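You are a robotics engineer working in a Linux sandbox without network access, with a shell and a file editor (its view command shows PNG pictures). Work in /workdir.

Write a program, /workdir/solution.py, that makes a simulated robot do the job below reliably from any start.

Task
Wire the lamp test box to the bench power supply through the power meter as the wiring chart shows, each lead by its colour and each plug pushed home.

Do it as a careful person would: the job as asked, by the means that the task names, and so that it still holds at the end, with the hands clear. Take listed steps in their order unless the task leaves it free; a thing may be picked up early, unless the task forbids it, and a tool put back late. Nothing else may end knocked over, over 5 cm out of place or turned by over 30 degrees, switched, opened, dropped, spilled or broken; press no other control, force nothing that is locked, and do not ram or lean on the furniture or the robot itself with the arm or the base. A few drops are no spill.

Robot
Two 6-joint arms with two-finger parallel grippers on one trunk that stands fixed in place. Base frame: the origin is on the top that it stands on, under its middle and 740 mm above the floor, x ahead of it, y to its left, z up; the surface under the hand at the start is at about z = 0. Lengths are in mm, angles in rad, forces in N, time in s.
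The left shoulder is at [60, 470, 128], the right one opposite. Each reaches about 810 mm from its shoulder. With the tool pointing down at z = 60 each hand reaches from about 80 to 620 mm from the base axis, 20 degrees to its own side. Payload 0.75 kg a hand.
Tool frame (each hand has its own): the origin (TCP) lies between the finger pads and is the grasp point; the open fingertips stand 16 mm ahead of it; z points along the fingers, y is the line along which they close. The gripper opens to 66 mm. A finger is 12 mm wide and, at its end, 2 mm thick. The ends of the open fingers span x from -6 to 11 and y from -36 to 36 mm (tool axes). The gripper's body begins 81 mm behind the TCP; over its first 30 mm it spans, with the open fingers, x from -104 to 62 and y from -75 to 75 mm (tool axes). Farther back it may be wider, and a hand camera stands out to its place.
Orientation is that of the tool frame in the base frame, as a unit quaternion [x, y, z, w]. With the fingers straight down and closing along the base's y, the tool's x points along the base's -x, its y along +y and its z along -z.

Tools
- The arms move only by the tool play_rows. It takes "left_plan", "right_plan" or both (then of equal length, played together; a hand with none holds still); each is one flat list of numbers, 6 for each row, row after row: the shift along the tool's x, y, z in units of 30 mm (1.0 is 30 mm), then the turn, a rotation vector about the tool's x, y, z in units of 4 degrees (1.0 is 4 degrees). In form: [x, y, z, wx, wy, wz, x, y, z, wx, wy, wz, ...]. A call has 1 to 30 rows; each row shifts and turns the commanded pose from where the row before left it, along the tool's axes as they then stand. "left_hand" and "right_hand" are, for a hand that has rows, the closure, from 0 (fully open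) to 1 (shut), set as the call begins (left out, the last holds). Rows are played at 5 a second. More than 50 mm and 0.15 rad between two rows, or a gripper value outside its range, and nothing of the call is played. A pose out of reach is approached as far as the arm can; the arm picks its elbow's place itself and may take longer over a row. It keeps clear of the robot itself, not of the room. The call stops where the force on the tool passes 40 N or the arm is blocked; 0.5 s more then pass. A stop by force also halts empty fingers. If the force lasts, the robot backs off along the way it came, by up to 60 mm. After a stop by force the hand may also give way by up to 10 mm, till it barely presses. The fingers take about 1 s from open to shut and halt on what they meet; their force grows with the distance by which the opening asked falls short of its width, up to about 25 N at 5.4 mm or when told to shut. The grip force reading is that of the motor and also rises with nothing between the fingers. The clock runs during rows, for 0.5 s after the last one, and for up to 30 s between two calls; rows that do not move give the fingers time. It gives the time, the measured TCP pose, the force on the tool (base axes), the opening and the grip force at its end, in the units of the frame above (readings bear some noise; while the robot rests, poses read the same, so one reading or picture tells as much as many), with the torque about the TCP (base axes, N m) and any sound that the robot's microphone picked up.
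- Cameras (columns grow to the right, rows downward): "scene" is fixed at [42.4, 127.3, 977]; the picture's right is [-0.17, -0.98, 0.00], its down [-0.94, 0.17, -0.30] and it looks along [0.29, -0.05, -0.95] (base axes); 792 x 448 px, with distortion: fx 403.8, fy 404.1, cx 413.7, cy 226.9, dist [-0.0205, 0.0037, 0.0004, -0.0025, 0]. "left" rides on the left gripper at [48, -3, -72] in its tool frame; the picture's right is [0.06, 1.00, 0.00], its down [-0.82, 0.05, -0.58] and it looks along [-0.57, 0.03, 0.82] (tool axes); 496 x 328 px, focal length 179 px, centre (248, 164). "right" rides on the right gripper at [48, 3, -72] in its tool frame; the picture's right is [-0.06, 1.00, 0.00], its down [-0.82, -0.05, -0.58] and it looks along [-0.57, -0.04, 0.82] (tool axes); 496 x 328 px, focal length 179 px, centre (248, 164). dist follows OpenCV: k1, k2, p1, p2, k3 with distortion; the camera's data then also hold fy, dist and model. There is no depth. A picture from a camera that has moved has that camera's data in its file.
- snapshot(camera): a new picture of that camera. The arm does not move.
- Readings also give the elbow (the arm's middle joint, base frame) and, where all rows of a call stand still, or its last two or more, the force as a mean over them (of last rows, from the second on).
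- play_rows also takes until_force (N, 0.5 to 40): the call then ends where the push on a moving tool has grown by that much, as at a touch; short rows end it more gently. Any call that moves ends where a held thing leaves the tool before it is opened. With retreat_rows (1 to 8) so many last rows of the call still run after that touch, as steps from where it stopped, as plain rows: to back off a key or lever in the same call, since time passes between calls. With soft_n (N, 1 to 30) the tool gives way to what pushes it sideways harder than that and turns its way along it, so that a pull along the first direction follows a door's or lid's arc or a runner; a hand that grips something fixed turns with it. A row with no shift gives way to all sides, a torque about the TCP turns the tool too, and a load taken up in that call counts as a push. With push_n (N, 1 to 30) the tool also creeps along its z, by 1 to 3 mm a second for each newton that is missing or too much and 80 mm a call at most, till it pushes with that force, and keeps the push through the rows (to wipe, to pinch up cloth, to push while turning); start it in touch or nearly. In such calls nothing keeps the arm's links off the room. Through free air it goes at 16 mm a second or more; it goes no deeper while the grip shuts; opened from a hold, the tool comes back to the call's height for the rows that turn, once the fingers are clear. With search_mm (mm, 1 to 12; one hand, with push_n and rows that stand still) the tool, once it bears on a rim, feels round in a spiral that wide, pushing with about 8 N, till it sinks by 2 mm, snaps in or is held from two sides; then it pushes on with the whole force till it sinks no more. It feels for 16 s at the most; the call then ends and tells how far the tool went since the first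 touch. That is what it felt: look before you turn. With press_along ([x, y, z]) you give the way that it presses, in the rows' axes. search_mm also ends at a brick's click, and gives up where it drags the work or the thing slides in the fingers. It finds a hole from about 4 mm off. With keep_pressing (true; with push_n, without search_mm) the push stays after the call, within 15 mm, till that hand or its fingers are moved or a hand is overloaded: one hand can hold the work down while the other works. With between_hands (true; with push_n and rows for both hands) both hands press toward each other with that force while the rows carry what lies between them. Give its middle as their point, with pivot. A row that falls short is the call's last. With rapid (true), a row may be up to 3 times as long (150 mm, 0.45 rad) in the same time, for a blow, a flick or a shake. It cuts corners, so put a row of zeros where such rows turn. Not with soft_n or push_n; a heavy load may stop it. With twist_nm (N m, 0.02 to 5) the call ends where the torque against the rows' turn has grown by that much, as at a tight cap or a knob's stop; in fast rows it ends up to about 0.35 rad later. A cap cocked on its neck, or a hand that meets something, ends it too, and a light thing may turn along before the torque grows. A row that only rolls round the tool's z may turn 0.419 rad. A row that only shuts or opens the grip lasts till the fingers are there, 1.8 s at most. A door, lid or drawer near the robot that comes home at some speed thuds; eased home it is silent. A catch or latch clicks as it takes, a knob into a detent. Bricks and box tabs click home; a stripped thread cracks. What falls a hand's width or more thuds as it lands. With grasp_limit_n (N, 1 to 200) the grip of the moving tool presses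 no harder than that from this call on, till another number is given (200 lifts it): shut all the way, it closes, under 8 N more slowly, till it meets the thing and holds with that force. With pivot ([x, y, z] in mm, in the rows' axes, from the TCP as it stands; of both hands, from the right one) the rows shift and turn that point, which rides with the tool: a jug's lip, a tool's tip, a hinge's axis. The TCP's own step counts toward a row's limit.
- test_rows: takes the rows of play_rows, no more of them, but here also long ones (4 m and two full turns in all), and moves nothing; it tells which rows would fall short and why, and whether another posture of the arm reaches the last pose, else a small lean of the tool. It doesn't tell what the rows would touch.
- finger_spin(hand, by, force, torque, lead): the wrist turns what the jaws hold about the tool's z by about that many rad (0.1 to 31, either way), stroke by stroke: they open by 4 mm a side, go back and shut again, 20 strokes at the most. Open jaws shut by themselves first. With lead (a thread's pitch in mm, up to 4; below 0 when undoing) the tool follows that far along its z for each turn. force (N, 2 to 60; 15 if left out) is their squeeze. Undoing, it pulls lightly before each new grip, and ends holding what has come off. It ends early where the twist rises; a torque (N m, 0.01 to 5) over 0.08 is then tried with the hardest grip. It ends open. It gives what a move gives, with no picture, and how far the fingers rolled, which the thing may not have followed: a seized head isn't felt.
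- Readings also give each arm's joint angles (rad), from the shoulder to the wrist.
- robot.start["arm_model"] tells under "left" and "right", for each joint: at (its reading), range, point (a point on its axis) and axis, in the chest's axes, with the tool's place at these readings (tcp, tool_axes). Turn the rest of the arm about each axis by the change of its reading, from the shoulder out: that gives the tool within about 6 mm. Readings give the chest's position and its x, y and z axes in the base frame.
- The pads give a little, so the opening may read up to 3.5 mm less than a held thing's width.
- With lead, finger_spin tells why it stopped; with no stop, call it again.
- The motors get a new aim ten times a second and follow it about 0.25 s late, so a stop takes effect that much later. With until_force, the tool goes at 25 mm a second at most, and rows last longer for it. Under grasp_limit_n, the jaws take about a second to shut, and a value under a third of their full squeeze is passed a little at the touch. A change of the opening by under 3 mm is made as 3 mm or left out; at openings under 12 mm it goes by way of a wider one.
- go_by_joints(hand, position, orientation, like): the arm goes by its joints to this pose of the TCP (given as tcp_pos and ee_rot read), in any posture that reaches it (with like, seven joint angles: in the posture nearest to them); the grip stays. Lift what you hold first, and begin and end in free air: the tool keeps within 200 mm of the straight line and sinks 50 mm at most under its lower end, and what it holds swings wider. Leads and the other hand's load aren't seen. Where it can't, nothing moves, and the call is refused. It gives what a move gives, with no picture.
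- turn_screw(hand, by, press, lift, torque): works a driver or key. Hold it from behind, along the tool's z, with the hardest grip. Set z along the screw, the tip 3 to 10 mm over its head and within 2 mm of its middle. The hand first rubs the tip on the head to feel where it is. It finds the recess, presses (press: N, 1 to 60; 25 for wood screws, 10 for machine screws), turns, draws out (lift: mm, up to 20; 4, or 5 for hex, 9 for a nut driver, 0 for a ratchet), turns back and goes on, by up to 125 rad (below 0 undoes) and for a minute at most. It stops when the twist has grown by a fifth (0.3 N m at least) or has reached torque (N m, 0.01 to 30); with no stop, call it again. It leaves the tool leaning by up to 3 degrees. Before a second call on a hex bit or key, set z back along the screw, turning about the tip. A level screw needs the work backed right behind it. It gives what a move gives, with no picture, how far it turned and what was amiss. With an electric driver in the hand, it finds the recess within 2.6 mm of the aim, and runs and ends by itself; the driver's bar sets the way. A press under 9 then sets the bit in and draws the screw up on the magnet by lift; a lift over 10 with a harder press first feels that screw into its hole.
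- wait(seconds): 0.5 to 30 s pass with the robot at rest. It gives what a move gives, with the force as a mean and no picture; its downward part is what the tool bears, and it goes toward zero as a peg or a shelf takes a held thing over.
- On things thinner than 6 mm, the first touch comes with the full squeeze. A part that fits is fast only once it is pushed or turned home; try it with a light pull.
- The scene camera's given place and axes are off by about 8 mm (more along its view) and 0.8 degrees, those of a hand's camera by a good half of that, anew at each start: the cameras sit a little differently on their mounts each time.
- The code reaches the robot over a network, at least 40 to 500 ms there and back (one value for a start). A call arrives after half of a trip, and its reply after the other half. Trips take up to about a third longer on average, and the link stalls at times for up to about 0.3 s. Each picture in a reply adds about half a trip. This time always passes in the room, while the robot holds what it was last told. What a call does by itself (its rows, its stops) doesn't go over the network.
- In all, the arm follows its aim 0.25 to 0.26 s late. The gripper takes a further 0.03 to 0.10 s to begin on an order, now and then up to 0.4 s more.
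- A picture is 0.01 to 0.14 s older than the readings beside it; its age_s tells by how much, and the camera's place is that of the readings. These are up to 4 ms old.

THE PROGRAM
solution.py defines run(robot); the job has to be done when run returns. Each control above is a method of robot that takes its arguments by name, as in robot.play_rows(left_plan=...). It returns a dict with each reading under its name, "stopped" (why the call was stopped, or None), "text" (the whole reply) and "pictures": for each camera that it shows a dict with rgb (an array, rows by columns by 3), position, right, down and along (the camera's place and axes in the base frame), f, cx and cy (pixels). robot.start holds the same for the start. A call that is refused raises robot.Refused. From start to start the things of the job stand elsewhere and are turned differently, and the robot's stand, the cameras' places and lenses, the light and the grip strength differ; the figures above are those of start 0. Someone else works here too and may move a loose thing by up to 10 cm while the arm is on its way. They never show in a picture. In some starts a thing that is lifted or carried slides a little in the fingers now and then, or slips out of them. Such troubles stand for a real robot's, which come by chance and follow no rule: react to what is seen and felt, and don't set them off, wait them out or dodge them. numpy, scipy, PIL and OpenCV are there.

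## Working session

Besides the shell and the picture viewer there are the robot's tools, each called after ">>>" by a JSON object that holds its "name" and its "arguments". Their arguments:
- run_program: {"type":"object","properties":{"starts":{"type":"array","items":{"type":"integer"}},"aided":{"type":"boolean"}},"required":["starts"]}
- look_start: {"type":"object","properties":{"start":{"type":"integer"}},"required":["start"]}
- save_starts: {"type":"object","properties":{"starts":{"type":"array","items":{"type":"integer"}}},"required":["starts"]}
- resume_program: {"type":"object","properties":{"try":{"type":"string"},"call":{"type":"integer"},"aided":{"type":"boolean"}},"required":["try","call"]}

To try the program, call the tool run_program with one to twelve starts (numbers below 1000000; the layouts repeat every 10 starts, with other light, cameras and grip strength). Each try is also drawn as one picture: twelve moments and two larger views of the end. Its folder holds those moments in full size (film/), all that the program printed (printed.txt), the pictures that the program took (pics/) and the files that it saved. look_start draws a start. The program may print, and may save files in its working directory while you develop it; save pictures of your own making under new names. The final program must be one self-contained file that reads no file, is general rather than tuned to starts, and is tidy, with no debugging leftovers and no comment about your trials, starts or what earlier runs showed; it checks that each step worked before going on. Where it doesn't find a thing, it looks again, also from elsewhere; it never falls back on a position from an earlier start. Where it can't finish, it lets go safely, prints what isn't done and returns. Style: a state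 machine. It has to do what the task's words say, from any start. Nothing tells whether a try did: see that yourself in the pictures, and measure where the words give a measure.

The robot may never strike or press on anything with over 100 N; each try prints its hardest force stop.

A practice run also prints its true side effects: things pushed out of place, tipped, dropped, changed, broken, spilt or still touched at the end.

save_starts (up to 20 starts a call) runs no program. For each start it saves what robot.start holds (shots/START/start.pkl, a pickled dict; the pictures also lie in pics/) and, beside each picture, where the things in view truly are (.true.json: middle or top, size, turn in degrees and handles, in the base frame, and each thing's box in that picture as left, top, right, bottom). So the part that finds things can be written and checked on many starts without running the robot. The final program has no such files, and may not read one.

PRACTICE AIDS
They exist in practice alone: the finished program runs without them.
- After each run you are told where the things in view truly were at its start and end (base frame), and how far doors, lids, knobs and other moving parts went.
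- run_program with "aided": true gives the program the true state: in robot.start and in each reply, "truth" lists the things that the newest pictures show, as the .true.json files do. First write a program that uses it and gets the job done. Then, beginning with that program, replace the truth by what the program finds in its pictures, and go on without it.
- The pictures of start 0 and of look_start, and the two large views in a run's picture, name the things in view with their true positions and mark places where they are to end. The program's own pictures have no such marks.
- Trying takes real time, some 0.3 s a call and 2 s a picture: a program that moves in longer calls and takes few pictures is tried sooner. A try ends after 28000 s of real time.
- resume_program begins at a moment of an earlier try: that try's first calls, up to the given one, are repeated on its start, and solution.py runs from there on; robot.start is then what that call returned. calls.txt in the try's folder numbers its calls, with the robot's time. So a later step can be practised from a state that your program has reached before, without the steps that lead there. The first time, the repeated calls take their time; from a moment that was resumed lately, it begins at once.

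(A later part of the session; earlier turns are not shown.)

```bash
cd /workdir && cat src/f_job.py
```

```text
# --------------------------------------------------------------------------------------- job

TERMINALS = [(name, index) for name, sockets in BOX_SOCKETS.items() for index in range(len(sockets))]
OPEN, NARROW, SNUG, SHUT = 0.0, 0.65, 0.77, 1.0  # closures: to look, to straddle a plug, to touch down, to hold
LAMP_TOP, HOLD_FORCE = 88.0, 26.0
PIN_LENGTH = PLUG_TIP - PLUG_FRONT
SETBACKS_PER_LEAD, SETBACKS_IN_ALL = 8, 30
PUSHES = ((15, 2.5), (17, 3.5), (18, 3.5), (23, 3.0), (28, 3.0))  # force, and degrees of rocking
AWKWARD = 5.0  # a plug that is more awkward to take than this is first laid down anew

# Looks over the bench: x, y, z, then heading, tilt and lean in degrees.
SURVEY = {'left': [(330, 330, 190, 0, 0, 0), (310, 270, 120, 0, 25, 8), (290, 210, 125, -35, 22, 10),
                   (230, 240, 185, -30, 0, 0), (335, 160, 190, 0, 0, 0), (300, 120, 125, 35, 25, 0),
                   (300, 90, 115, 0, 35, 0), (230, 60, 180, 0, 0, -10), (303, 0, 115, 0, 28, -15)],
          'right': [(335, -130, 190, 0, 0, 0), (300, -140, 115, 0, 30, 0), (295, -100, 125, 35, 25, 0),
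                    (230, -30, 180, 0, 0, 0), (290, -50, 125, -30, 25, 0), (300, 10, 115, 0, 28, 15),
                    (330, -40, 165, 10, 8, 15)]}
SURVEY_SHIFTS = ((0, 0, 0), (-50, -70, 20), (-50, 70, 20))  # for a first, a second and a third round
# Looks at the chart: back from the meter, height, then heading and tilt in degrees.
CHART_LOOKS = ((130, 160, -6, 35), (110, 200, -6, 40), (160, 170, -12, 40), (90, 190, 0, 35),
               (160, 170, 6, 40), (130, 170, -18, 35), (130, 170, 14, 35), (190, 190, 0, 45))
# Looks at a box: back from it, to its left, and height.
BOX_LOOKS = ((85, 0, 128), (130, 0, 150), (130, 60, 150), (130, -60, 150), (190, 0, 160), (60, 0, 170))


def in_degrees(pose):
    return np.array(pose, float) * [1, 1, 1, DEG, DEG, DEG]


def left_first(plugs):
    """A lead's loose plugs, the left one first as seen along their pins."""
    way = sum(plug.axis for plug in plugs)
    return sorted(plugs, key=lambda plug: -np.cross(way, plug.middle)[2])


@dataclass
class Move:
    """A plug to be taken by an arm, either for a socket or to be laid down on a berth."""
    arm: Arm
    plug: Plug
    tilt: float
    lean: float
    cost: float
    terminal: tuple = None
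    berth: Plug = None

    def repeats(self, other):
        alike = self.arm is other.arm and self.tilt == other.tilt
        return alike and np.linalg.norm(self.plug.middle - other.plug.middle) < 12


class Job:
    """The state machine. Each state is a method that gives the next state."""

    def __init__(self, robot):
        self.body = Body(robot)
        self.boxes = self.body.boxes
        self.bench = Bench(self.body)
        self.wiring = {}  # terminal -> colour that the chart asks for
        self.colour = self.move = self.grip = None
        self.waiting = None  # the lead for which this one is moved out of the way
        self.berths, self.berthed = [], None  # where this lead's plugs are yet to be laid, and the one laid last
        self.shifts = dict.fromkeys(COLOURS, 0)  # how often each lead has been laid down anew
        self.socket = self.doubt = self.lean = None  # the socket aimed at, its covariance, the hand's lean there
        self.misses = self.snaps = self.pops = 0
        self.hold = None  # the free hand's joint angles and its fingertips' place on the lamp box
        self.hooked = self.laying = False
        self.failed = []  # the moves that went wrong
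        self.setbacks = dict.fromkeys((None, *COLOURS), 0)

    def run(self):
        state = self.survey
        while state:
            mark(self, state)  #D
            try:
                state = state()
            except (Trouble, self.body.robot.Refused) as trouble:
                print(f'{state.__name__}: {trouble}')
                log('TROUBLE', state.__name__, trouble)  #D
                self.setbacks[self.colour] += 1
                state = self.recover if sum(self.setbacks.values()) < SETBACKS_IN_ALL + 6 else None
        missing = self.open_terminals() if self.wiring else TERMINALS
        print(f'not done: no plug is home in {missing}' if missing else 'all eight plugs are home')

    # Finding out where things are

    def look_around(self, arm):
        """One hand's pictures of the bench, from high up first; they also tell where its camera sits."""
        body, views = self.body, []
        body.park(body.other(arm))
        for pose in SURVEY[arm.name]:
            pose = in_degrees(pose) + np.r_[SURVEY_SHIFTS[self.setbacks[None] % 3], 0, 0, 0]
            if arm.room(pose) > -0.04 and body.gap(arm, arm.joints_for(pose), 66) > 0:
                body.travel(arm, pose, closure=OPEN)
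                views.append(body.look(arm))
                for box in find_boxes(views[-1]):
                    self.boxes.setdefault(box.name, box)
        if not views:
            raise Trouble(f'the {arm.name} hand finds no place to look from')
        arm.mount, arm.mount_known = fit_mount(views), True
        log('mount', arm.name, arm.mount.round(1), len(views))  #D
        for view in views:
            view.place()
            view.paint()
        return views

    def survey(self):
        arms = self.body.right, self.body.left
        self.boxes.clear()
        views = [view for arm in arms for view in self.look_around(arm)]
        seen = [(view, box) for view in views for box in find_boxes(view)]
        sockets = []
        for name in BOX_SIZE:
            own = [(view, box) for view, box in seen if box.name == name]
            if not own:
                raise Trouble(f'the {name} was not found')
            middle = min((box for _, box in own), key=lambda box: sum(np.linalg.norm(box.foot - b.foot) for _, b in own))
            self.boxes[name] = middle
            sockets += [s for view, box in own if np.linalg.norm(box.foot - middle.foot) < 45 for s in socket_sightings(view, box)]
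        calibrate(arms, self.boxes, sockets, [])
        sockets = [sighting for view in views for box in self.boxes.values() for sighting in socket_sightings(view, box)]
        found = {view: self.bench.plugs_in(view) for view in views}
        groups = group_plugs([(view, plug) for view in views for plug in found[view]])
        marks = [[(view, view.project(plug.middle)) for view, plug in group] for group in groups if len(group) > 1]
        error = calibrate(arms, self.boxes, sockets, marks)
        log('calib2', len(sockets), [len(m) for m in marks], round(error, 2), *[(np.r_[a.offsets, a.mount_turn] / DEG).round(1) for a in arms], self.boxes)  #D
        if error > 2.0:
            raise Trouble('the pictures of the bench do not fit together')
        for view in views:
            self.bench.note(view, found[view])
        return self.read_chart

    def read_chart(self):
        """Read the chart till two pictures agree."""
        meter, orders = self.boxes['meter'], []
        for back, height, heading, tilt in CHART_LOOKS:
            view = self.look_from(self.body.left, meter.point(-back, 0, height), heading * DEG, tilt)
            order = view and chart_colours(view, meter)
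            if order and order in orders:
                self.wiring = dict(zip(TERMINALS, order))
                return self.next_lead
            orders.append(order)
        raise Trouble('the wiring chart could not be read')

    def open_terminals(self, colour=None):
        """The sockets that still want a plug, from left to right."""
        return [(name, index) for (name, index), wanted in self.wiring.items()
                if index not in self.boxes[name].filled and colour in (None, wanted)]

    def loose_plugs(self, colour):
        return left_first(self.bench.loose[colour][:len(self.open_terminals(colour))])

    def look_from(self, arm, place, heading, tilt):
        """A picture with open fingers from a place, the hand leaning as far as it must; None if out of reach."""
        body = self.body
        body.park(body.other(arm))
        for lean in (0, 10, 20, 30):
            pose = stance(place, heading, tilt * DEG, -arm.side * lean * DEG)
            if arm.room(pose) > 0 and body.gap(arm, arm.joints_for(pose), 66) > 5:
                body.travel(arm, pose, closure=OPEN)
                return body.look(arm)
        return None

    def find_box(self, box, arm):
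        """Look at a box's sockets, from farther and farther off till they are found. Notes its place,
        and gives its sockets' marks. A socket that has lost its plug is open again."""
        for back, left, height in BOX_LOOKS:
            view = self.look_from(arm, box.point(-back, left, height), box.heading, 25)
            if view is None:
                continue
            others = [replace(found, filled=box.filled) for found in find_boxes(view, self.body.seated()) if found.name == box.name]
            found, marks = next(filter(None, (fit_box(view, guess) for guess in [box] + others)), (None, {}))
            if found:
                box.foot, box.heading = found.foot, found.heading
                for index, (_, plug) in marks.items():
                    if plug is None and index in box.filled:
                        print(f'the {box.filled.pop(index)} plug has come out of the {box.name}')
                return marks
        raise Trouble(f'the {box.name} was not found')

    def find_plugs(self):
        """Look over the bench, first where the lead is expected, till its loose plugs are seen."""
        body, colour = self.body, self.colour
        terminals, spots = self.open_terminals(colour), [plug.middle for plug in self.loose_plugs(colour)]
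        expected = np.mean(spots, 0) if spots else self.boxes[terminals[0][0]].socket(terminals[0][1]) - [100, 0, 0]
        places = [np.array([x, y, 0.0]) for x in (345, 235) for y in range(-260, 481, 120)]
        places.sort(key=lambda place: np.linalg.norm((place - expected) * [1.5, 1, 0]))
        self.bench.forget(colour)
        for place in [expected.clip([190, -260, 0], [350, 480, 0])] + places:
            arm = body.left if place[1] > (-10 if body.right.tool()[0][1] < -300 else 50) else body.right
            view = self.look_from(arm, [place[0], place[1], 150], 0, 0)
            if view:
                self.bench.note(view, self.bench.plugs_in(view))
                log('found', colour, [(p.middle[:2].round(), round(heading_of(p.axis) / DEG), round(p.match, 2), {c: round(v, 2) for c, v in p.clutter.items() if v > 0.01}) for p in self.bench.loose[colour]])  #D
            if len(self.bench.loose[colour]) >= len(terminals):
                break
        if not self.bench.loose[colour]:
            raise Trouble(f'no loose {colour} plug was found')
        return self.choose_shift if self.waiting or self.berths else self.choose_move

    # Planning

    def under_loop(self, colour, points):
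        """How far points lie inside the outline that a lead will have when both its plugs are home."""
        ends = [self.boxes[name].plug(index) for (name, index), wanted in self.wiring.items() if wanted == colour]
        corners = np.vstack([ends[0].points(-25, -197), ends[1].points(-197, -25)])
        part = np.linspace(0, 1, 15)[:, None]
        curve = np.hstack([(1 - part) ** 3, 3 * part * (1 - part) ** 2, 3 * part ** 2 * (1 - part), part ** 3]) @ corners
        outline = np.vstack([ends[0].tip, curve, ends[1].tip])
        return -outside_distance(outline[:, :2], points.reshape(-1, 3)[:, :2]).reshape(points.shape[:-1])

    def blockers(self, colour):
        """The leads that lie on this one's plugs, or that it would cover."""
        front = min(self.boxes[name].socket(index)[0] for (name, index), wanted in self.wiring.items() if wanted == colour)

        def blocks(other):
            cable = BENCH[self.bench.cables[other]]
            cable = cable[np.abs(cable[:, 0] - front + 70) < 50]
            if len(self.open_terminals(other)) == 2 and (self.under_loop(colour, cable) > 5).sum() > 60:
                return True
            covered = any(self.under_loop(colour, plug.points(-15, 5, 25)).max() > -4 for plug in self.loose_plugs(other))
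            return covered or any(plug.clutter.get(other, 0) > 0.04 for plug in self.loose_plugs(colour))

        return [other for other in COLOURS if other != colour and self.loose_plugs(other) and self.shifts[other] < 2 and blocks(other)]

    def next_lead(self):
        """Finish a lead that is begun; else take the one for which least has to be moved out of the way."""
        self.colour = self.move = self.socket = self.waiting = self.berthed = None
        self.berths = []
        if sum(self.setbacks.values()) >= SETBACKS_IN_ALL or self.setbacks[None] > 5:
            return self.clear_hands
        if not self.wiring:
            return self.survey
        colours = [colour for colour in COLOURS if self.open_terminals(colour) and self.setbacks[colour] < SETBACKS_PER_LEAD]
        if not colours or self.body.heard('pop') > self.pops:
            return self.check_work

        def bother(colour):
            moved = [plug for other in self.blockers(colour) for plug in self.loose_plugs(other)]
            nearness = np.mean([plug.middle[0] for plug in self.loose_plugs(colour)] or [0])
            work = sum(1 + 25 * sum(plug.clutter.values()) for plug in moved) - nearness / 100
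            return self.setbacks[colour] // 4, len(self.open_terminals(colour)), work

        log('bother', {colour: (round(bother(colour)[2], 1), *self.blockers(colour)) for colour in colours})  #D
        self.colour = min(colours, key=bother)
        return self.find_plugs

    def grasp_stance(self, plug, tilt, lean):
        """The pose in which the fingertips stand on the bench on either side of a plug's body."""
        heading = heading_of(plug.axis)
        axes = tool_axes(heading, tilt, lean)
        depth = (tool_axes(0, tilt) @ FINGERTIP)[2]
        above = -depth - PLUG_RADIUS + (0.5 + 7 * abs(np.sin(lean))) / np.cos(lean)
        return stance(plug.middle - GRIP_BACK * plug.axis + above * np.cross(axes[:, 1], -plug.axis), heading, tilt, lean)

    def grasp(self, arm, plug, tilt):
        """The least awkward way for an arm to take a plug with this tilt, or None."""
        moves = []
        for lean in np.arange(-36, 37, 4) * DEG:
            pose = self.grasp_stance(plug, tilt, lean)
            room, gap = self.leeway(arm, pose)
            if room > 0.02 and gap > 2:
                cost = (lean / (12 * DEG)) ** 2 + max(9 - gap, 0) ** 2 / 10 + 20 * max(0.15 - room, 0) + abs(tilt - GRIP_TILT) / (15 * DEG)
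                moves.append(Move(arm, plug, tilt, lean, cost))
        best = min(moves, key=lambda move: move.cost, default=None)
        return best and replace(best, cost=best.cost + 3 * sum(best.repeats(other) for other in self.failed))

    def leeway(self, arm, pose):
        """The room in the joints and the gap around the hand, from a pose on the bench upward."""
        room = min(arm.room(pose), arm.room(raised(pose, 55)))
< truncated lines 272-462 >
...         log('NOTE backs out')  #D
                body.go(arm, backed, step=8)
                body.go(arm, dipped, step=10)
        if arm.tool()[0][2] < 50:
            body.go(arm, raised(pose, 55), step=8)
        self.check_grip(body.look(arm), np.array([1.5, 0.5, 0.6, 3, 1.5]))
        return self.lay_down if move.berth else self.carry

    def check_grip(self, view, spread, hidden=None):
        """Measure how the plug lies in the fingers, allowing for more if it has slid."""
        arm = self.move.arm
        if arm.opening < 8.5:
            raise Trouble(f'the {self.colour} plug has slipped from the fingers')
        self.grip, quality = fit_grip(view, self.grip, spread, hidden)
        log('grip', show_grip(self.grip), round(quality, 2))  #D
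        note(view, self.grip.plug(*arm.tool()))  #D

    def lay_down(self):
        """Lay the plug on its berth; if it has none, on a free place near where it lay."""
        body, move = self.body, self.move
        arm, self.laying = move.arm, True
        berths = itertools.chain([move.berth] if move.berth else [], (berths[0] for berths in self.free_berths([move.plug])))
        for berth in berths:
            pose = self.laying_stance(arm, self.grip, berth)
            if pose is not None and body.route(arm, raised(pose, 45), 22.0, self.grip):
                break
        else:
            raise Trouble('there is no place to lay the plug down')
        log('lay', berth.middle, round(heading_of(berth.axis) / DEG))  #D
        body.travel(arm, raised(pose, 45), self.grip)
        body.go(arm, raised(pose, 1), step=8, free=False)
        body.relax(arm, 1)
        body.grip(arm, NARROW)
        self.grip, self.laying, self.berthed = None, False, berth
        body.go(arm, raised(pose, 60))
        self.bench.loose[self.colour].insert(0, berth)
        return self.find_plugs if self.berths else self.next_lead

    # Plugging it in

    def carry(self):
        body, arm, (name, index) = self.body, self.move.arm, self.move.terminal
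        self.socket, self.misses = self.boxes[name].socket(index), 0
        self.lean = self.plugging(arm, (name, index), self.grip)[1]
        log('lean', round(self.lean / DEG))  #D
        body.travel(arm, raised(self.socket_stance(36), 35), self.grip)
        body.go(arm, self.socket_stance(32), step=7)
        self.doubt = 9.0 * np.eye(3)
        self.sight_socket(wide=True)
        return self.hold_lamp if name == 'lamp' else self.line_up

    def socket_stance(self, gap):
        """The pose that holds the pin's tip this far in front of the socket. The last stretch slopes
        like the camera's line of sight, so that a wrong guess of the panel's distance does no harm."""
        heading = self.boxes[self.move.terminal[0]].heading
        above = np.interp(gap, (-9, -2, 5), (0, -0.6, 1.5))
        return self.grip.stance_for(self.socket - gap * level(heading) + above * UP, heading, self.lean)

    def tip_error(self):
        """The gap between the pin's tip and the panel, and how far the tip is off the socket's axis."""
        heading = self.boxes[self.move.terminal[0]].heading
        error = (self.socket - self.grip.plug(*self.move.arm.tool()).tip) @ rot_z(heading)
        return error[0], np.linalg.norm(error[1:])

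    def sight_socket(self, wide=False):
        """Take a picture, and from it the plug's place in the fingers and the socket's place."""
        arm, (name, index) = self.move.arm, self.move.terminal
        box, collar = self.boxes[name], BOX_SOCKETS[name][index][1]
        inward = level(box.heading)
        view = self.body.look(arm)
        if wide:
            steps = np.arange(-16, 16.1, 1.0)
            grid = self.socket + steps[:, None, None] * np.cross(UP, inward) + steps[:, None] * UP
            scores = np.nan_to_num(collar_score(view, grid, box.heading, collar))
            scores = cv2.GaussianBlur(scores.astype(np.float32), (0, 0), 1)
            log('wide', round(float(scores.max()), 2), (grid[np.unravel_index(scores.argmax(), scores.shape)] - self.socket).round())  #D
            if scores.max() < 0.5:
                raise Trouble(f'the socket of the {name} is not where it was seen')
            self.socket = grid[np.unravel_index(scores.argmax(), scores.shape)]

        def on_panel(pixels):
            rays = view.rays(pixels)
            return view.position + rays * ((self.socket - view.position) @ inward / np.maximum(rays @ inward, 1e-3))[:, None]

        def on_collar(pixels):
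            return np.linalg.norm(on_panel(pixels) - self.socket, axis=1) < COLLAR_RADIUS + 1.5

        if self.tip_error()[0] > 18 or arm.opening < 8.5:
            self.check_grip(view, np.array([1.0, 0.3, 0.3, 4, 1.0]), on_collar)
        centre, quality = fit_collar(view, self.socket, box.heading, covered_by(view, self.grip.plug(*arm.tool())))
        sight = unit(centre - view.position)
        noise = 0.06 * np.eye(3) + 4.0 * np.outer(sight, sight)
        self.doubt = self.doubt + 0.25 * np.eye(3)
        log('collar', ((centre - self.socket) @ rot_z(box.heading)).round(1), 'q', round(quality, 1))  #D
        if quality > 2.2 and np.linalg.norm(centre - self.socket) < 12:
            gain = self.doubt @ np.linalg.inv(self.doubt + noise)
            self.socket, self.doubt = self.socket + gain @ (centre - self.socket), self.doubt - gain @ self.doubt
        log('   tip error', ((self.socket - self.grip.plug(*arm.tool()).tip) @ rot_z(box.heading)).round(1))  #D
        note(view, self.grip.plug(*arm.tool()), (self.socket, box.heading))  #D
        truth_gap(self)  #D

    def holds(self):
        """Poses of the free hand with its fingertips on the lamp box's top, beside the lens, the best first.
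        The nearer they are to the line of the push, the less the box can turn about them."""
        body, lamp, worker = self.body, self.boxes['lamp'], self.move.arm
        arm, line = body.other(worker), BOX_SOCKETS['lamp'][self.move.terminal[1]][0]
        busy = np.vstack([worker.balls(worker.joints_for(self.socket_stance(gap)), 24) for gap in (32, 8, -17)])
        others = [box for box in self.boxes.values() if box is not lamp]
        choices = []
        for inward, left in itertools.product((20, 34, 120), range(line, 46, 12)):
            spot = lamp.point(inward, left, LAMP_TOP)
            for angles in itertools.product(range(-105, -14, 15), (15, 25, 35, 43, 50, 57), (-30, -15, 0, 15)):
                angles = np.array(angles) * DEG
                pose = stance(spot - tool_axes(*angles) @ FINGERTIP, *angles)
                room = min(arm.room(pose), arm.room(raised(pose, 25)))
                if room > 0.03:
                    balls = np.vstack([arm.balls(arm.joints_for(raised(pose, up)), 0)[10:] for up in (0, 25)])
                    gap = min(ball_gap(balls, busy), *[(box_distance(balls[:, :3], box) - balls[:, 3]).min() + 12 for box in others])
                    if gap > 12:
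                        cost = (left - line) + max(30 - gap, 0) + 150 * max(0.2 - room, 0) + 10 * (angles[1] + abs(angles[2]))
                        choices.append((cost, pose, spot))
        return sorted(choices, key=lambda choice: choice[0])

    def hold_lamp(self):
        """Press the light lamp box onto the bench with the free hand's fingertips."""
        body, arm = self.body, self.body.other(self.move.arm)
        for score, pose, spot in self.holds()[:20]:
            if body.route(arm, raised(pose, 25), 36.0):
                break
        else:
            raise Trouble('the free hand cannot reach the lamp box')
        log('hold', round(score), (pose / [1, 1, 1, DEG, DEG, DEG]).round())  #D
        body.travel(arm, raised(pose, 25), closure=SHUT)
        body.go(arm, raised(pose, 8))
        body.settle(arm, raised(pose, 8), 2.5)
        self.hold = raised(pose, -3), spot
        self.press_lamp()
        return self.line_up

    def press_lamp(self):
        body, arm, (pose, spot) = self.body, self.body.left, self.hold
        body.go(arm, pose, step=3.0, free=False)
        force = -HOLD_FORCE * (UP + 0.3 * level(self.boxes['lamp'].heading))
        body.lean_on(arm, arm.joints_for(pose), force, spot, 6, still=2)
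        log('holding', (arm.tool()[0] - pose[:3]).round(1), arm.force)  #D

    def let_lamp_go(self):
        body, arm = self.body, self.body.left
        if self.hold:
            self.hold = None
            body.relax(arm)
            body.rise(arm, 35)
            body.park(arm)

    def line_up(self):
        """Bring the tip to the socket in ever shorter steps, all forward, so that no joint turns back."""
        body, arm = self.body, self.move.arm
        for gap in (20, 11, 6, 3):
            body.go(arm, self.socket_stance(gap), step=4.0)
            self.sight_socket()
        return self.enter

    def enter(self):
        """Slip the pin in as far as it goes freely. If it stops on the panel, that tells where the panel is."""
        body, arm = self.body, self.move.arm
        inward = level(self.boxes[self.move.terminal[0]].heading)
        self.snaps = body.heard('snap')
        body.follow(arm, [arm.joints_for(self.socket_stance(gap)) for gap in (0.5, -2, -4.5)], free=False)
        first = self.tip_error()[0]  #D
        body.lean_on(arm, arm.joints_for(self.socket_stance(-10)), 8 * inward, self.socket + 10 * inward, 5, still=2)
        gap = self.tip_error()[0]
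        log('entered', f'{first:.1f}>{gap:.1f}', round(self.tip_error()[1], 1))  #D
        if gap < -6:
            return self.push_home
        sight = self.socket - arm.camera(arm.joints)[0]
        self.socket = self.socket - np.clip(gap, -2.5, 4) * sight / (sight @ inward)
        return self.back_off

    def back_off(self):
        """Draw the pin back, to aim anew."""
        body, arm = self.body, self.move.arm
        body.relax(arm)
        self.misses += 1
        if self.misses > 2:
            raise Trouble(f'the {self.colour} plug does not go home')
        body.go(arm, self.socket_stance(32), step=6.0)
        self.sight_socket(wide=True)
        return self.line_up

    def push_home(self):
        """Push along the socket's axis till the plug snaps home, rocking it so that it cannot wedge."""
        body, arm, (name, index) = self.body, self.move.arm, self.move.terminal
        inward, home = level(self.boxes[name].heading), self.socket_stance(-PIN_LENGTH)
        for force, degrees in PUSHES:
            aims = []
            for row in range(20):
                angle = degrees * DEG * min(1, row / 4, (19 - row) / 3)
                joints = arm.joints_for(turned_about(home, self.socket + 11 * inward, angle * np.cos(0.75 * row), angle * np.sin(0.75 * row)))
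                aims.append(joints + arm.lag + arm.bracing(joints, min(1, (row + 2) / 4) * force * inward, self.socket + PIN_LENGTH * inward))
            stopped = body.play(arm, aims, still=0)
            log('pushed', force, np.round(self.tip_error(), 1), 'snap' * (body.heard('snap') > self.snaps))  #D
            if body.heard('snap') > self.snaps:
                self.boxes[name].filled[index] = self.colour
                return self.release
            if self.tip_error()[0] < -PIN_LENGTH - 8 or arm.opening < 8.5:
                break
            if stopped and self.hold:
                self.press_lamp()
        return self.back_off

    def release(self):
        body, arm = self.body, self.move.arm
        body.relax(arm)
        self.grip = None
        body.grip(arm, 0.7)
        pose = arm.pose()
        pose[:3] -= 40 * arm.tool()[1][:, 2]
        body.go(arm, pose, step=8)
        self.let_lamp_go()
        return self.next_lead

    # Setbacks and the end

    def recover(self):
        """Back away from what went wrong, and lay down the plug if it is still in the hand."""
        body, move = self.body, self.move
        self.berths = []
        if move:
            arm = move.arm
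            self.failed.append(move)
            body.relax(arm)
            if self.grip and 8 < arm.opening < 14 and not self.laying:
                self.laying = True
                if self.socket is not None and self.tip_error()[0] < 25:
                    body.go(arm, self.socket_stance(32), step=6.0)
                self.let_lamp_go()
                return self.lay_down
            self.grip, self.laying = None, False
            body.grip(arm, NARROW)
            self.let_lamp_go()
        for arm in (body.left, body.right):
            body.rise(arm, 90 - arm.tool()[0][2])
        return self.next_lead

    def check_work(self):
        """See that every plug still stands in its socket. After a pop, one that stands out is pushed home anew."""
        body, wanted = self.body, len(self.open_terminals())
        popped, self.pops = body.heard('pop') > self.pops, body.heard('pop')
        standing_out = {}
        for box in self.boxes.values():
            if box.filled:
                for index, (place, plug) in self.find_box(box, body.right if box.name == 'lamp' else body.left).items():
                    if plug:
                        standing_out[box.name, index] = (box.socket(index) - place) @ level(box.heading)
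        log('standing out', np.round(list(standing_out.values()), 1), len(body.seated()))  #D
        terminal = max(standing_out, key=standing_out.get, default=None)
        if popped and len(self.open_terminals()) == wanted and terminal and standing_out[terminal] > 3:
            box = self.boxes[terminal[0]]
            self.colour, plug = box.filled[terminal[1]], box.plug(terminal[1])
            del box.filled[terminal[1]]
            arm, _ = min(self.pluggers(terminal).items(), key=lambda pair: pair[1])
            self.move = Move(arm, plug, GRIP_TILT, 0.0, 0.0, terminal)
            return self.retake
        return self.next_lead if any(self.open_terminals(colour) and self.setbacks[colour] < SETBACKS_PER_LEAD for colour in COLOURS) else self.clear_hands

    def retake(self):
        """Take a plug that hangs loose in its socket, and draw it out."""
        body, arm, (name, index) = self.body, self.move.arm, self.move.terminal
        self.grip, self.socket = Grip.usual(self.colour), self.boxes[name].socket(index)
        self.lean = self.plugging(arm, (name, index), self.grip)[1]
        pose = self.socket_stance(-10)
        above = pose - np.r_[40 * tool_axes(*pose[3:])[:, 2], 0, 0, 0]
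        body.park(body.other(arm))
        body.travel(arm, above, closure=NARROW)
        body.go(arm, pose, step=6.0, until_force=18)
        body.settle(arm, pose, 2.0)
        body.grip(arm, SHUT)
        body.go(arm, self.socket_stance(32), step=6.0)
        self.check_grip(body.look(arm), np.array([3.0, 0.5, 2.0, 3, 1.5]))
        return self.carry

    def clear_hands(self):
        for arm in (self.body.left, self.body.right):
            self.body.park(arm)
        return None


def run(robot):
    robot = Counted(robot)  #D
    return dev_run(robot)  #D
    Job(robot).run()
```

```bash
cd /workdir && sed -n 268,466p src/f_job.py
```

```text
    def leeway(self, arm, pose):
        """The room in the joints and the gap around the hand, from a pose on the bench upward."""
        room = min(arm.room(pose), arm.room(raised(pose, 55)))
        if room < 0:
            return room, 0.0
        return room, min(self.body.gap(arm, arm.joints_for(raised(pose, up)), 26, alone=True) for up in (0, 30))

    def plugging(self, arm, terminal, grip):
        """How awkward it is for an arm to plug a socket, and the best lean of the hand for it."""
        box = self.boxes[terminal[0]]
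        socket, inward = box.socket(terminal[1]), level(box.heading)
        if box.name == 'lamp' and arm is self.body.left:
            return np.inf, 0.0
        lever = abs(np.cross(socket - arm.shoulder, inward)[2])
        choices = [(np.inf, 0.0)]
        for lean in np.arange(-30, 36, 5) * DEG:
            home, start = (grip.stance_for(socket + depth * inward, box.heading, lean) for depth in (17, -32))
            room = min(arm.room(home), arm.room(raised(start, 25)))
            if room > 0.03:
                gap = self.body.gap(arm, arm.joints_for(home), 20, alone=True)
                wanted = 30 * DEG if box.name == 'lamp' else 0
                choices.append((4 * abs(lean - wanted) + 30 * max(0.25 - room, 0) + 0.8 * max(4 - gap, 0), lean))
        cost, lean = min(choices)
        return cost + max(lever - 440, 0) / 20, lean

    def pluggers(self, terminal):
        """The arms that can plug a socket, each with how much more awkwardly than the best."""
        efforts = {arm: self.plugging(arm, terminal, Grip.usual(self.colour))[0] for arm in (self.body.left, self.body.right)}
        return {arm: effort - min(efforts.values()) for arm, effort in efforts.items() if np.isfinite(effort)}

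    def choose_move(self):
        blockers = self.blockers(self.colour)
        if blockers:
            self.colour, self.waiting = blockers[0], self.colour
            return self.find_plugs
        terminals, plugs = self.open_terminals(self.colour), self.loose_plugs(self.colour)
        moves = []
        for terminal in terminals:
            for (arm, effort), plug in itertools.product(self.pluggers(terminal).items(), plugs):
                # The other plug stays clear of the boxes if the lead's bend lies on this socket's
                # side, and the lead stays untwisted if its left plug goes to the left socket.
                side = 1 if terminal == terminals[0] else -1
                drawback = 12 * max(side * plug.axis[1] - 0.2, 0) * (len(terminals) == 2)
                drawback += 15 * (len(plugs) == 2 and plugs.index(plug) != terminals.index(terminal))
                move = self.grasp(arm, plug, GRIP_TILT)
                if move:
                    moves.append(replace(move, cost=move.cost + drawback + effort, terminal=terminal))
        self.move = move = min(moves, key=lambda move: move.cost, default=None)
        if move is None or (move.cost > AWKWARD and self.shifts[self.colour] < 4):
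            log('awkward', move and (move.arm.name, round(move.lean / DEG), round(move.cost, 1)))  #D
            return self.choose_shift
        log('move', self.colour, move.arm.name, move.terminal, move.plug.middle.round(), 'tilt', round(move.tilt / DEG), 'lean', round(move.lean / DEG), 'cost', round(move.cost, 1))  #D
        return self.check_box

    def free_berths(self, plugs):
        """Places on the bench for one of a lead's plugs or for both side by side, the best first."""
        colour, terminals = self.colour, self.open_terminals(self.colour)
        sockets = np.array([self.boxes[name].socket(index) for name, index in terminals])
        xs, ys, headings = (grid.ravel() for grid in np.meshgrid(
            np.arange(150, 340, 12), sockets[:, 1].mean() + np.arange(-165, 166, 15), np.arange(-105, 106, 15) * DEG))
        axes = np.column_stack([np.cos(headings), np.sin(headings), 0 * xs])
        sides = np.array([22, -22] if len(plugs) == 2 else [0])
        middles = np.column_stack([xs, ys, 0 * xs + PLUG_RADIUS])[:, None] + sides[:, None] * np.cross(UP, axes)[:, None]

        def points(*along):
            return middles[:, :, None] + np.array(along)[:, None] * axes[:, None, None]

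        bodies, cables = points(-20, 0, 15, 30), points(*range(-40, -65 * len(plugs), -12))
        costs = (24 - self.bench.clearance(colour, bodies)).clip(0).sum((1, 2)) / 8
        costs += (10 - self.bench.clearance(colour, cables)).clip(0).sum((1, 2)) / 25
        for other in set(COLOURS) - {colour}:
            weight = 0.3 if other == self.waiting or not self.open_terminals(other) else 0.01
            costs += weight * (25 + self.under_loop(other, bodies).max((1, 2))).clip(0)
        for plug in self.loose_plugs(colour):
            if plug not in plugs:
                costs += (38 - np.linalg.norm(bodies - plug.middle, axis=-1).min((1, 2))).clip(0)
        for plug in self.body.seated().values():
            if plug.colour == colour:
                span = np.linalg.norm(points(-25)[:, 0, 0] - plug.points(-25), axis=-1)
                costs += (span - 190).clip(0) / 5 + (70 - span).clip(0) / 10
        shifts = np.linalg.norm(middles - [plug.middle for plug in plugs], axis=-1).mean(1)
        costs += shifts / 100 + (40 - shifts).clip(0) / 5 * bool(self.waiting)
        costs += np.abs(wrap(headings - heading_of(sum(plug.axis for plug in plugs)))) + np.abs(ys - sockets[:, 1].mean()) / 150
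        takers = [[arm for arm, effort in self.pluggers(terminal).items() if effort < 2] for terminal in terminals]
        if len(plugs) < len(terminals):
            takers = [takers[0 if plugs[0].axis[1] < 0 else 1]]
        for best in np.argsort(costs)[:3000]:
            berths = [Plug(colour, middle, axes[best]) for middle in middles[best]]
            if all(any(self.at_ease(arm, self.grasp_stance(berth, GRIP_TILT, 0.0), 0.12) for arm in arms)
                   for berth, arms in zip(berths, takers)):
                yield berths

    def at_ease(self, arm, pose, spare):
        room, gap = self.leeway(arm, pose)
        return room > spare and gap > 9

    def laying_stance(self, arm, grip, berth):
        """A pose that lays a held plug on a berth, or None."""
        poses = (grip.stance_for(berth.tip, heading_of(berth.axis), lean * DEG) for lean in (0, 10, -10, 20, -20))
        return next((pose for pose in poses if self.at_ease(arm, pose, 0.04)), None)

    def choose_shift(self):
        """Choose berths for the lead's loose plugs, unless that is done, and the plug to be laid there next."""
        plugs = self.loose_plugs(self.colour)
        if self.berths:
            plugs, choices = [max(plugs, key=lambda plug: np.linalg.norm(plug.middle - self.berthed.middle))], [self.berths]
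        else:
            self.shifts[self.colour] += 1
            choices = self.free_berths(plugs)
        takes = [sorted(filter(None, (self.grasp(arm, plug, tilt * DEG) for arm in (self.body.left, self.body.right)
                                      for tilt in (-10, 0, 12, 24, 36))), key=lambda move: move.cost) for plug in plugs]
        if not all(takes):
            raise Trouble(f'a {self.colour} plug cannot be reached')
        for berths in choices:
            moves = [next((replace(move, berth=berth) for move in own if move.cost < own[0].cost + 4 and
                           self.laying_stance(move.arm, Grip.usual(self.colour, move.tilt), berth) is not None), None)
                     for own, berth in zip(takes, berths)]
            if all(moves):
                # The plug whose move spreads the lead goes first, so that its cable doesn't cross.
                self.move = move = max(moves, key=lambda move: sum(np.linalg.norm(move.berth.middle - plug.middle)
                                                                   for plug in plugs if plug is not move.plug))
                self.berths = [berth for berth in berths if berth is not move.berth]
                log('move', self.colour, move.arm.name, 'shift', move.plug.middle.round(), 'tilt', round(move.tilt / DEG), 'lean', round(move.lean / DEG), 'cost', round(move.cost, 1))  #D
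                return self.pick
        raise Trouble(f'there is no free place for the {self.colour} lead')

    def check_box(self):
        """The box may have been moved since it was last seen."""
        box = self.boxes[self.move.terminal[0]]
        before = box.foot, len(box.filled)
        self.find_box(box, self.move.arm)
        return self.pick if np.linalg.norm(box.foot - before[0]) < 15 and len(box.filled) == before[1] else self.next_lead

    # Taking a plug

    def pick(self):
        """Come down over the plug in two steps, looking before each."""
        body, move = self.body, self.move
        arm, plug = move.arm, move.plug
        body.park(body.other(arm))
        body.travel(arm, raised(self.grasp_stance(plug, move.tilt, move.lean), 55), closure=NARROW)
        for height in (24, 4):
            view = body.look(arm)
            seen = fit_lying_plug(view, plug)
            if seen.match < 0.7:
                seen = min(self.bench.plugs_in(view, [self.colour]), key=lambda other: np.linalg.norm(other.middle - plug.middle), default=seen)
            log('plug', seen.middle.round(1), round(heading_of(seen.axis) / DEG, 1), round(seen.match, 2), 'clutter', round(sum(clutter(view, seen).values()), 2))  #D
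            note(view, seen)  #D
            if seen.match < 0.6 or np.linalg.norm(seen.middle - plug.middle) > 18 or seen.axis @ plug.axis < 0.9:
                raise Trouble(f'the {self.colour} plug is not where it was seen')
            plug, pose = seen, self.grasp_stance(seen, move.tilt, move.lean)
            if body.go(arm, raised(pose, height), until_force=18) or body.settle(arm, raised(pose, height), 3.0 if height < 10 else 6.0) > 7:
                raise Trouble('something lies in the way of the fingers')
        self.move = replace(move, plug=plug)
        hanging = {home.colour for home in body.seated().values()}
        self.hooked = any(cable_share(view, plug, range(8, 56 if colour in hanging else 30), (-9, -7, 7, 9), colour) > 0.03
                          for colour in COLOURS if colour != self.colour)
        return self.take_hold

    def take_hold(self):
        """Set the fingertips on the bench and shut them."""
        body, move = self.body, self.move
        arm, plug = move.arm, move.plug
        pose = self.grasp_stance(plug, move.tilt, move.lean)
        body.go(arm, raised(pose, 6 * abs(np.sin(move.lean)) - 1.5), step=2.5, free=False)
        body.relax(arm, 1)
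        body.grip(arm, SNUG)
        body.lean_on(arm, arm.joints_for(raised(pose, -2.0)), -2 * UP, pose[:3], 2)
        off = (arm.tool()[0] - pose[:3]) @ rot_z(pose[3])
        log('touch err', off.round(1))  #D
        if abs(off[1]) > 4.5 or off[2] > 6.5:
            raise Trouble('a finger has landed on something')
        if body.grip(arm, SHUT):
            body.grip(arm, SHUT)
        position, axes = arm.tool()
        frame = tool_axes(0, move.tilt)
        middle = (axes.T @ (plug.middle - position)) @ frame.T
        log('in hand', middle.round(1), 'w', arm.opening)  #D
        middle = [middle[0], 0, (middle[2] + (plug.middle - pose[:3]) @ tool_axes(*pose[3:]) @ frame[2]) / 2]
        if not 8.5 < arm.opening < 13:
            raise Trouble(f'the fingers did not close on the {self.colour} plug alone')
        self.grip = Grip(self.colour, middle @ frame, move.tilt)
        self.bench.loose[self.colour] = [other for other in self.bench.loose[self.colour] if np.linalg.norm(other.middle - plug.middle) > 20]
        return self.lift

    def lift(self):
        """Lift the plug, first drawing its pin out from under any cable, and see how it lies in the fingers."""
        body, move = self.body, self.move
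        arm, pose = move.arm, self.grasp_stance(move.plug, move.tilt, move.lean)
        if self.hooked:
            backed = pose + np.r_[8 * UP - 32 * move.plug.axis, 0, 0, 0]
            dipped = backed + [0, 0, 55, 0, -20 * DEG, 0]
            if all(arm.room(via) > 0 and body.gap(arm, arm.joints_for(via)) > 2 for via in (backed, dipped)):
                log('NOTE backs out')  #D
                body.go(arm, backed, step=8)
                body.go(arm, dipped, step=10)
        if arm.tool()[0][2] < 50:
            body.go(arm, raised(pose, 55), step=8)
```

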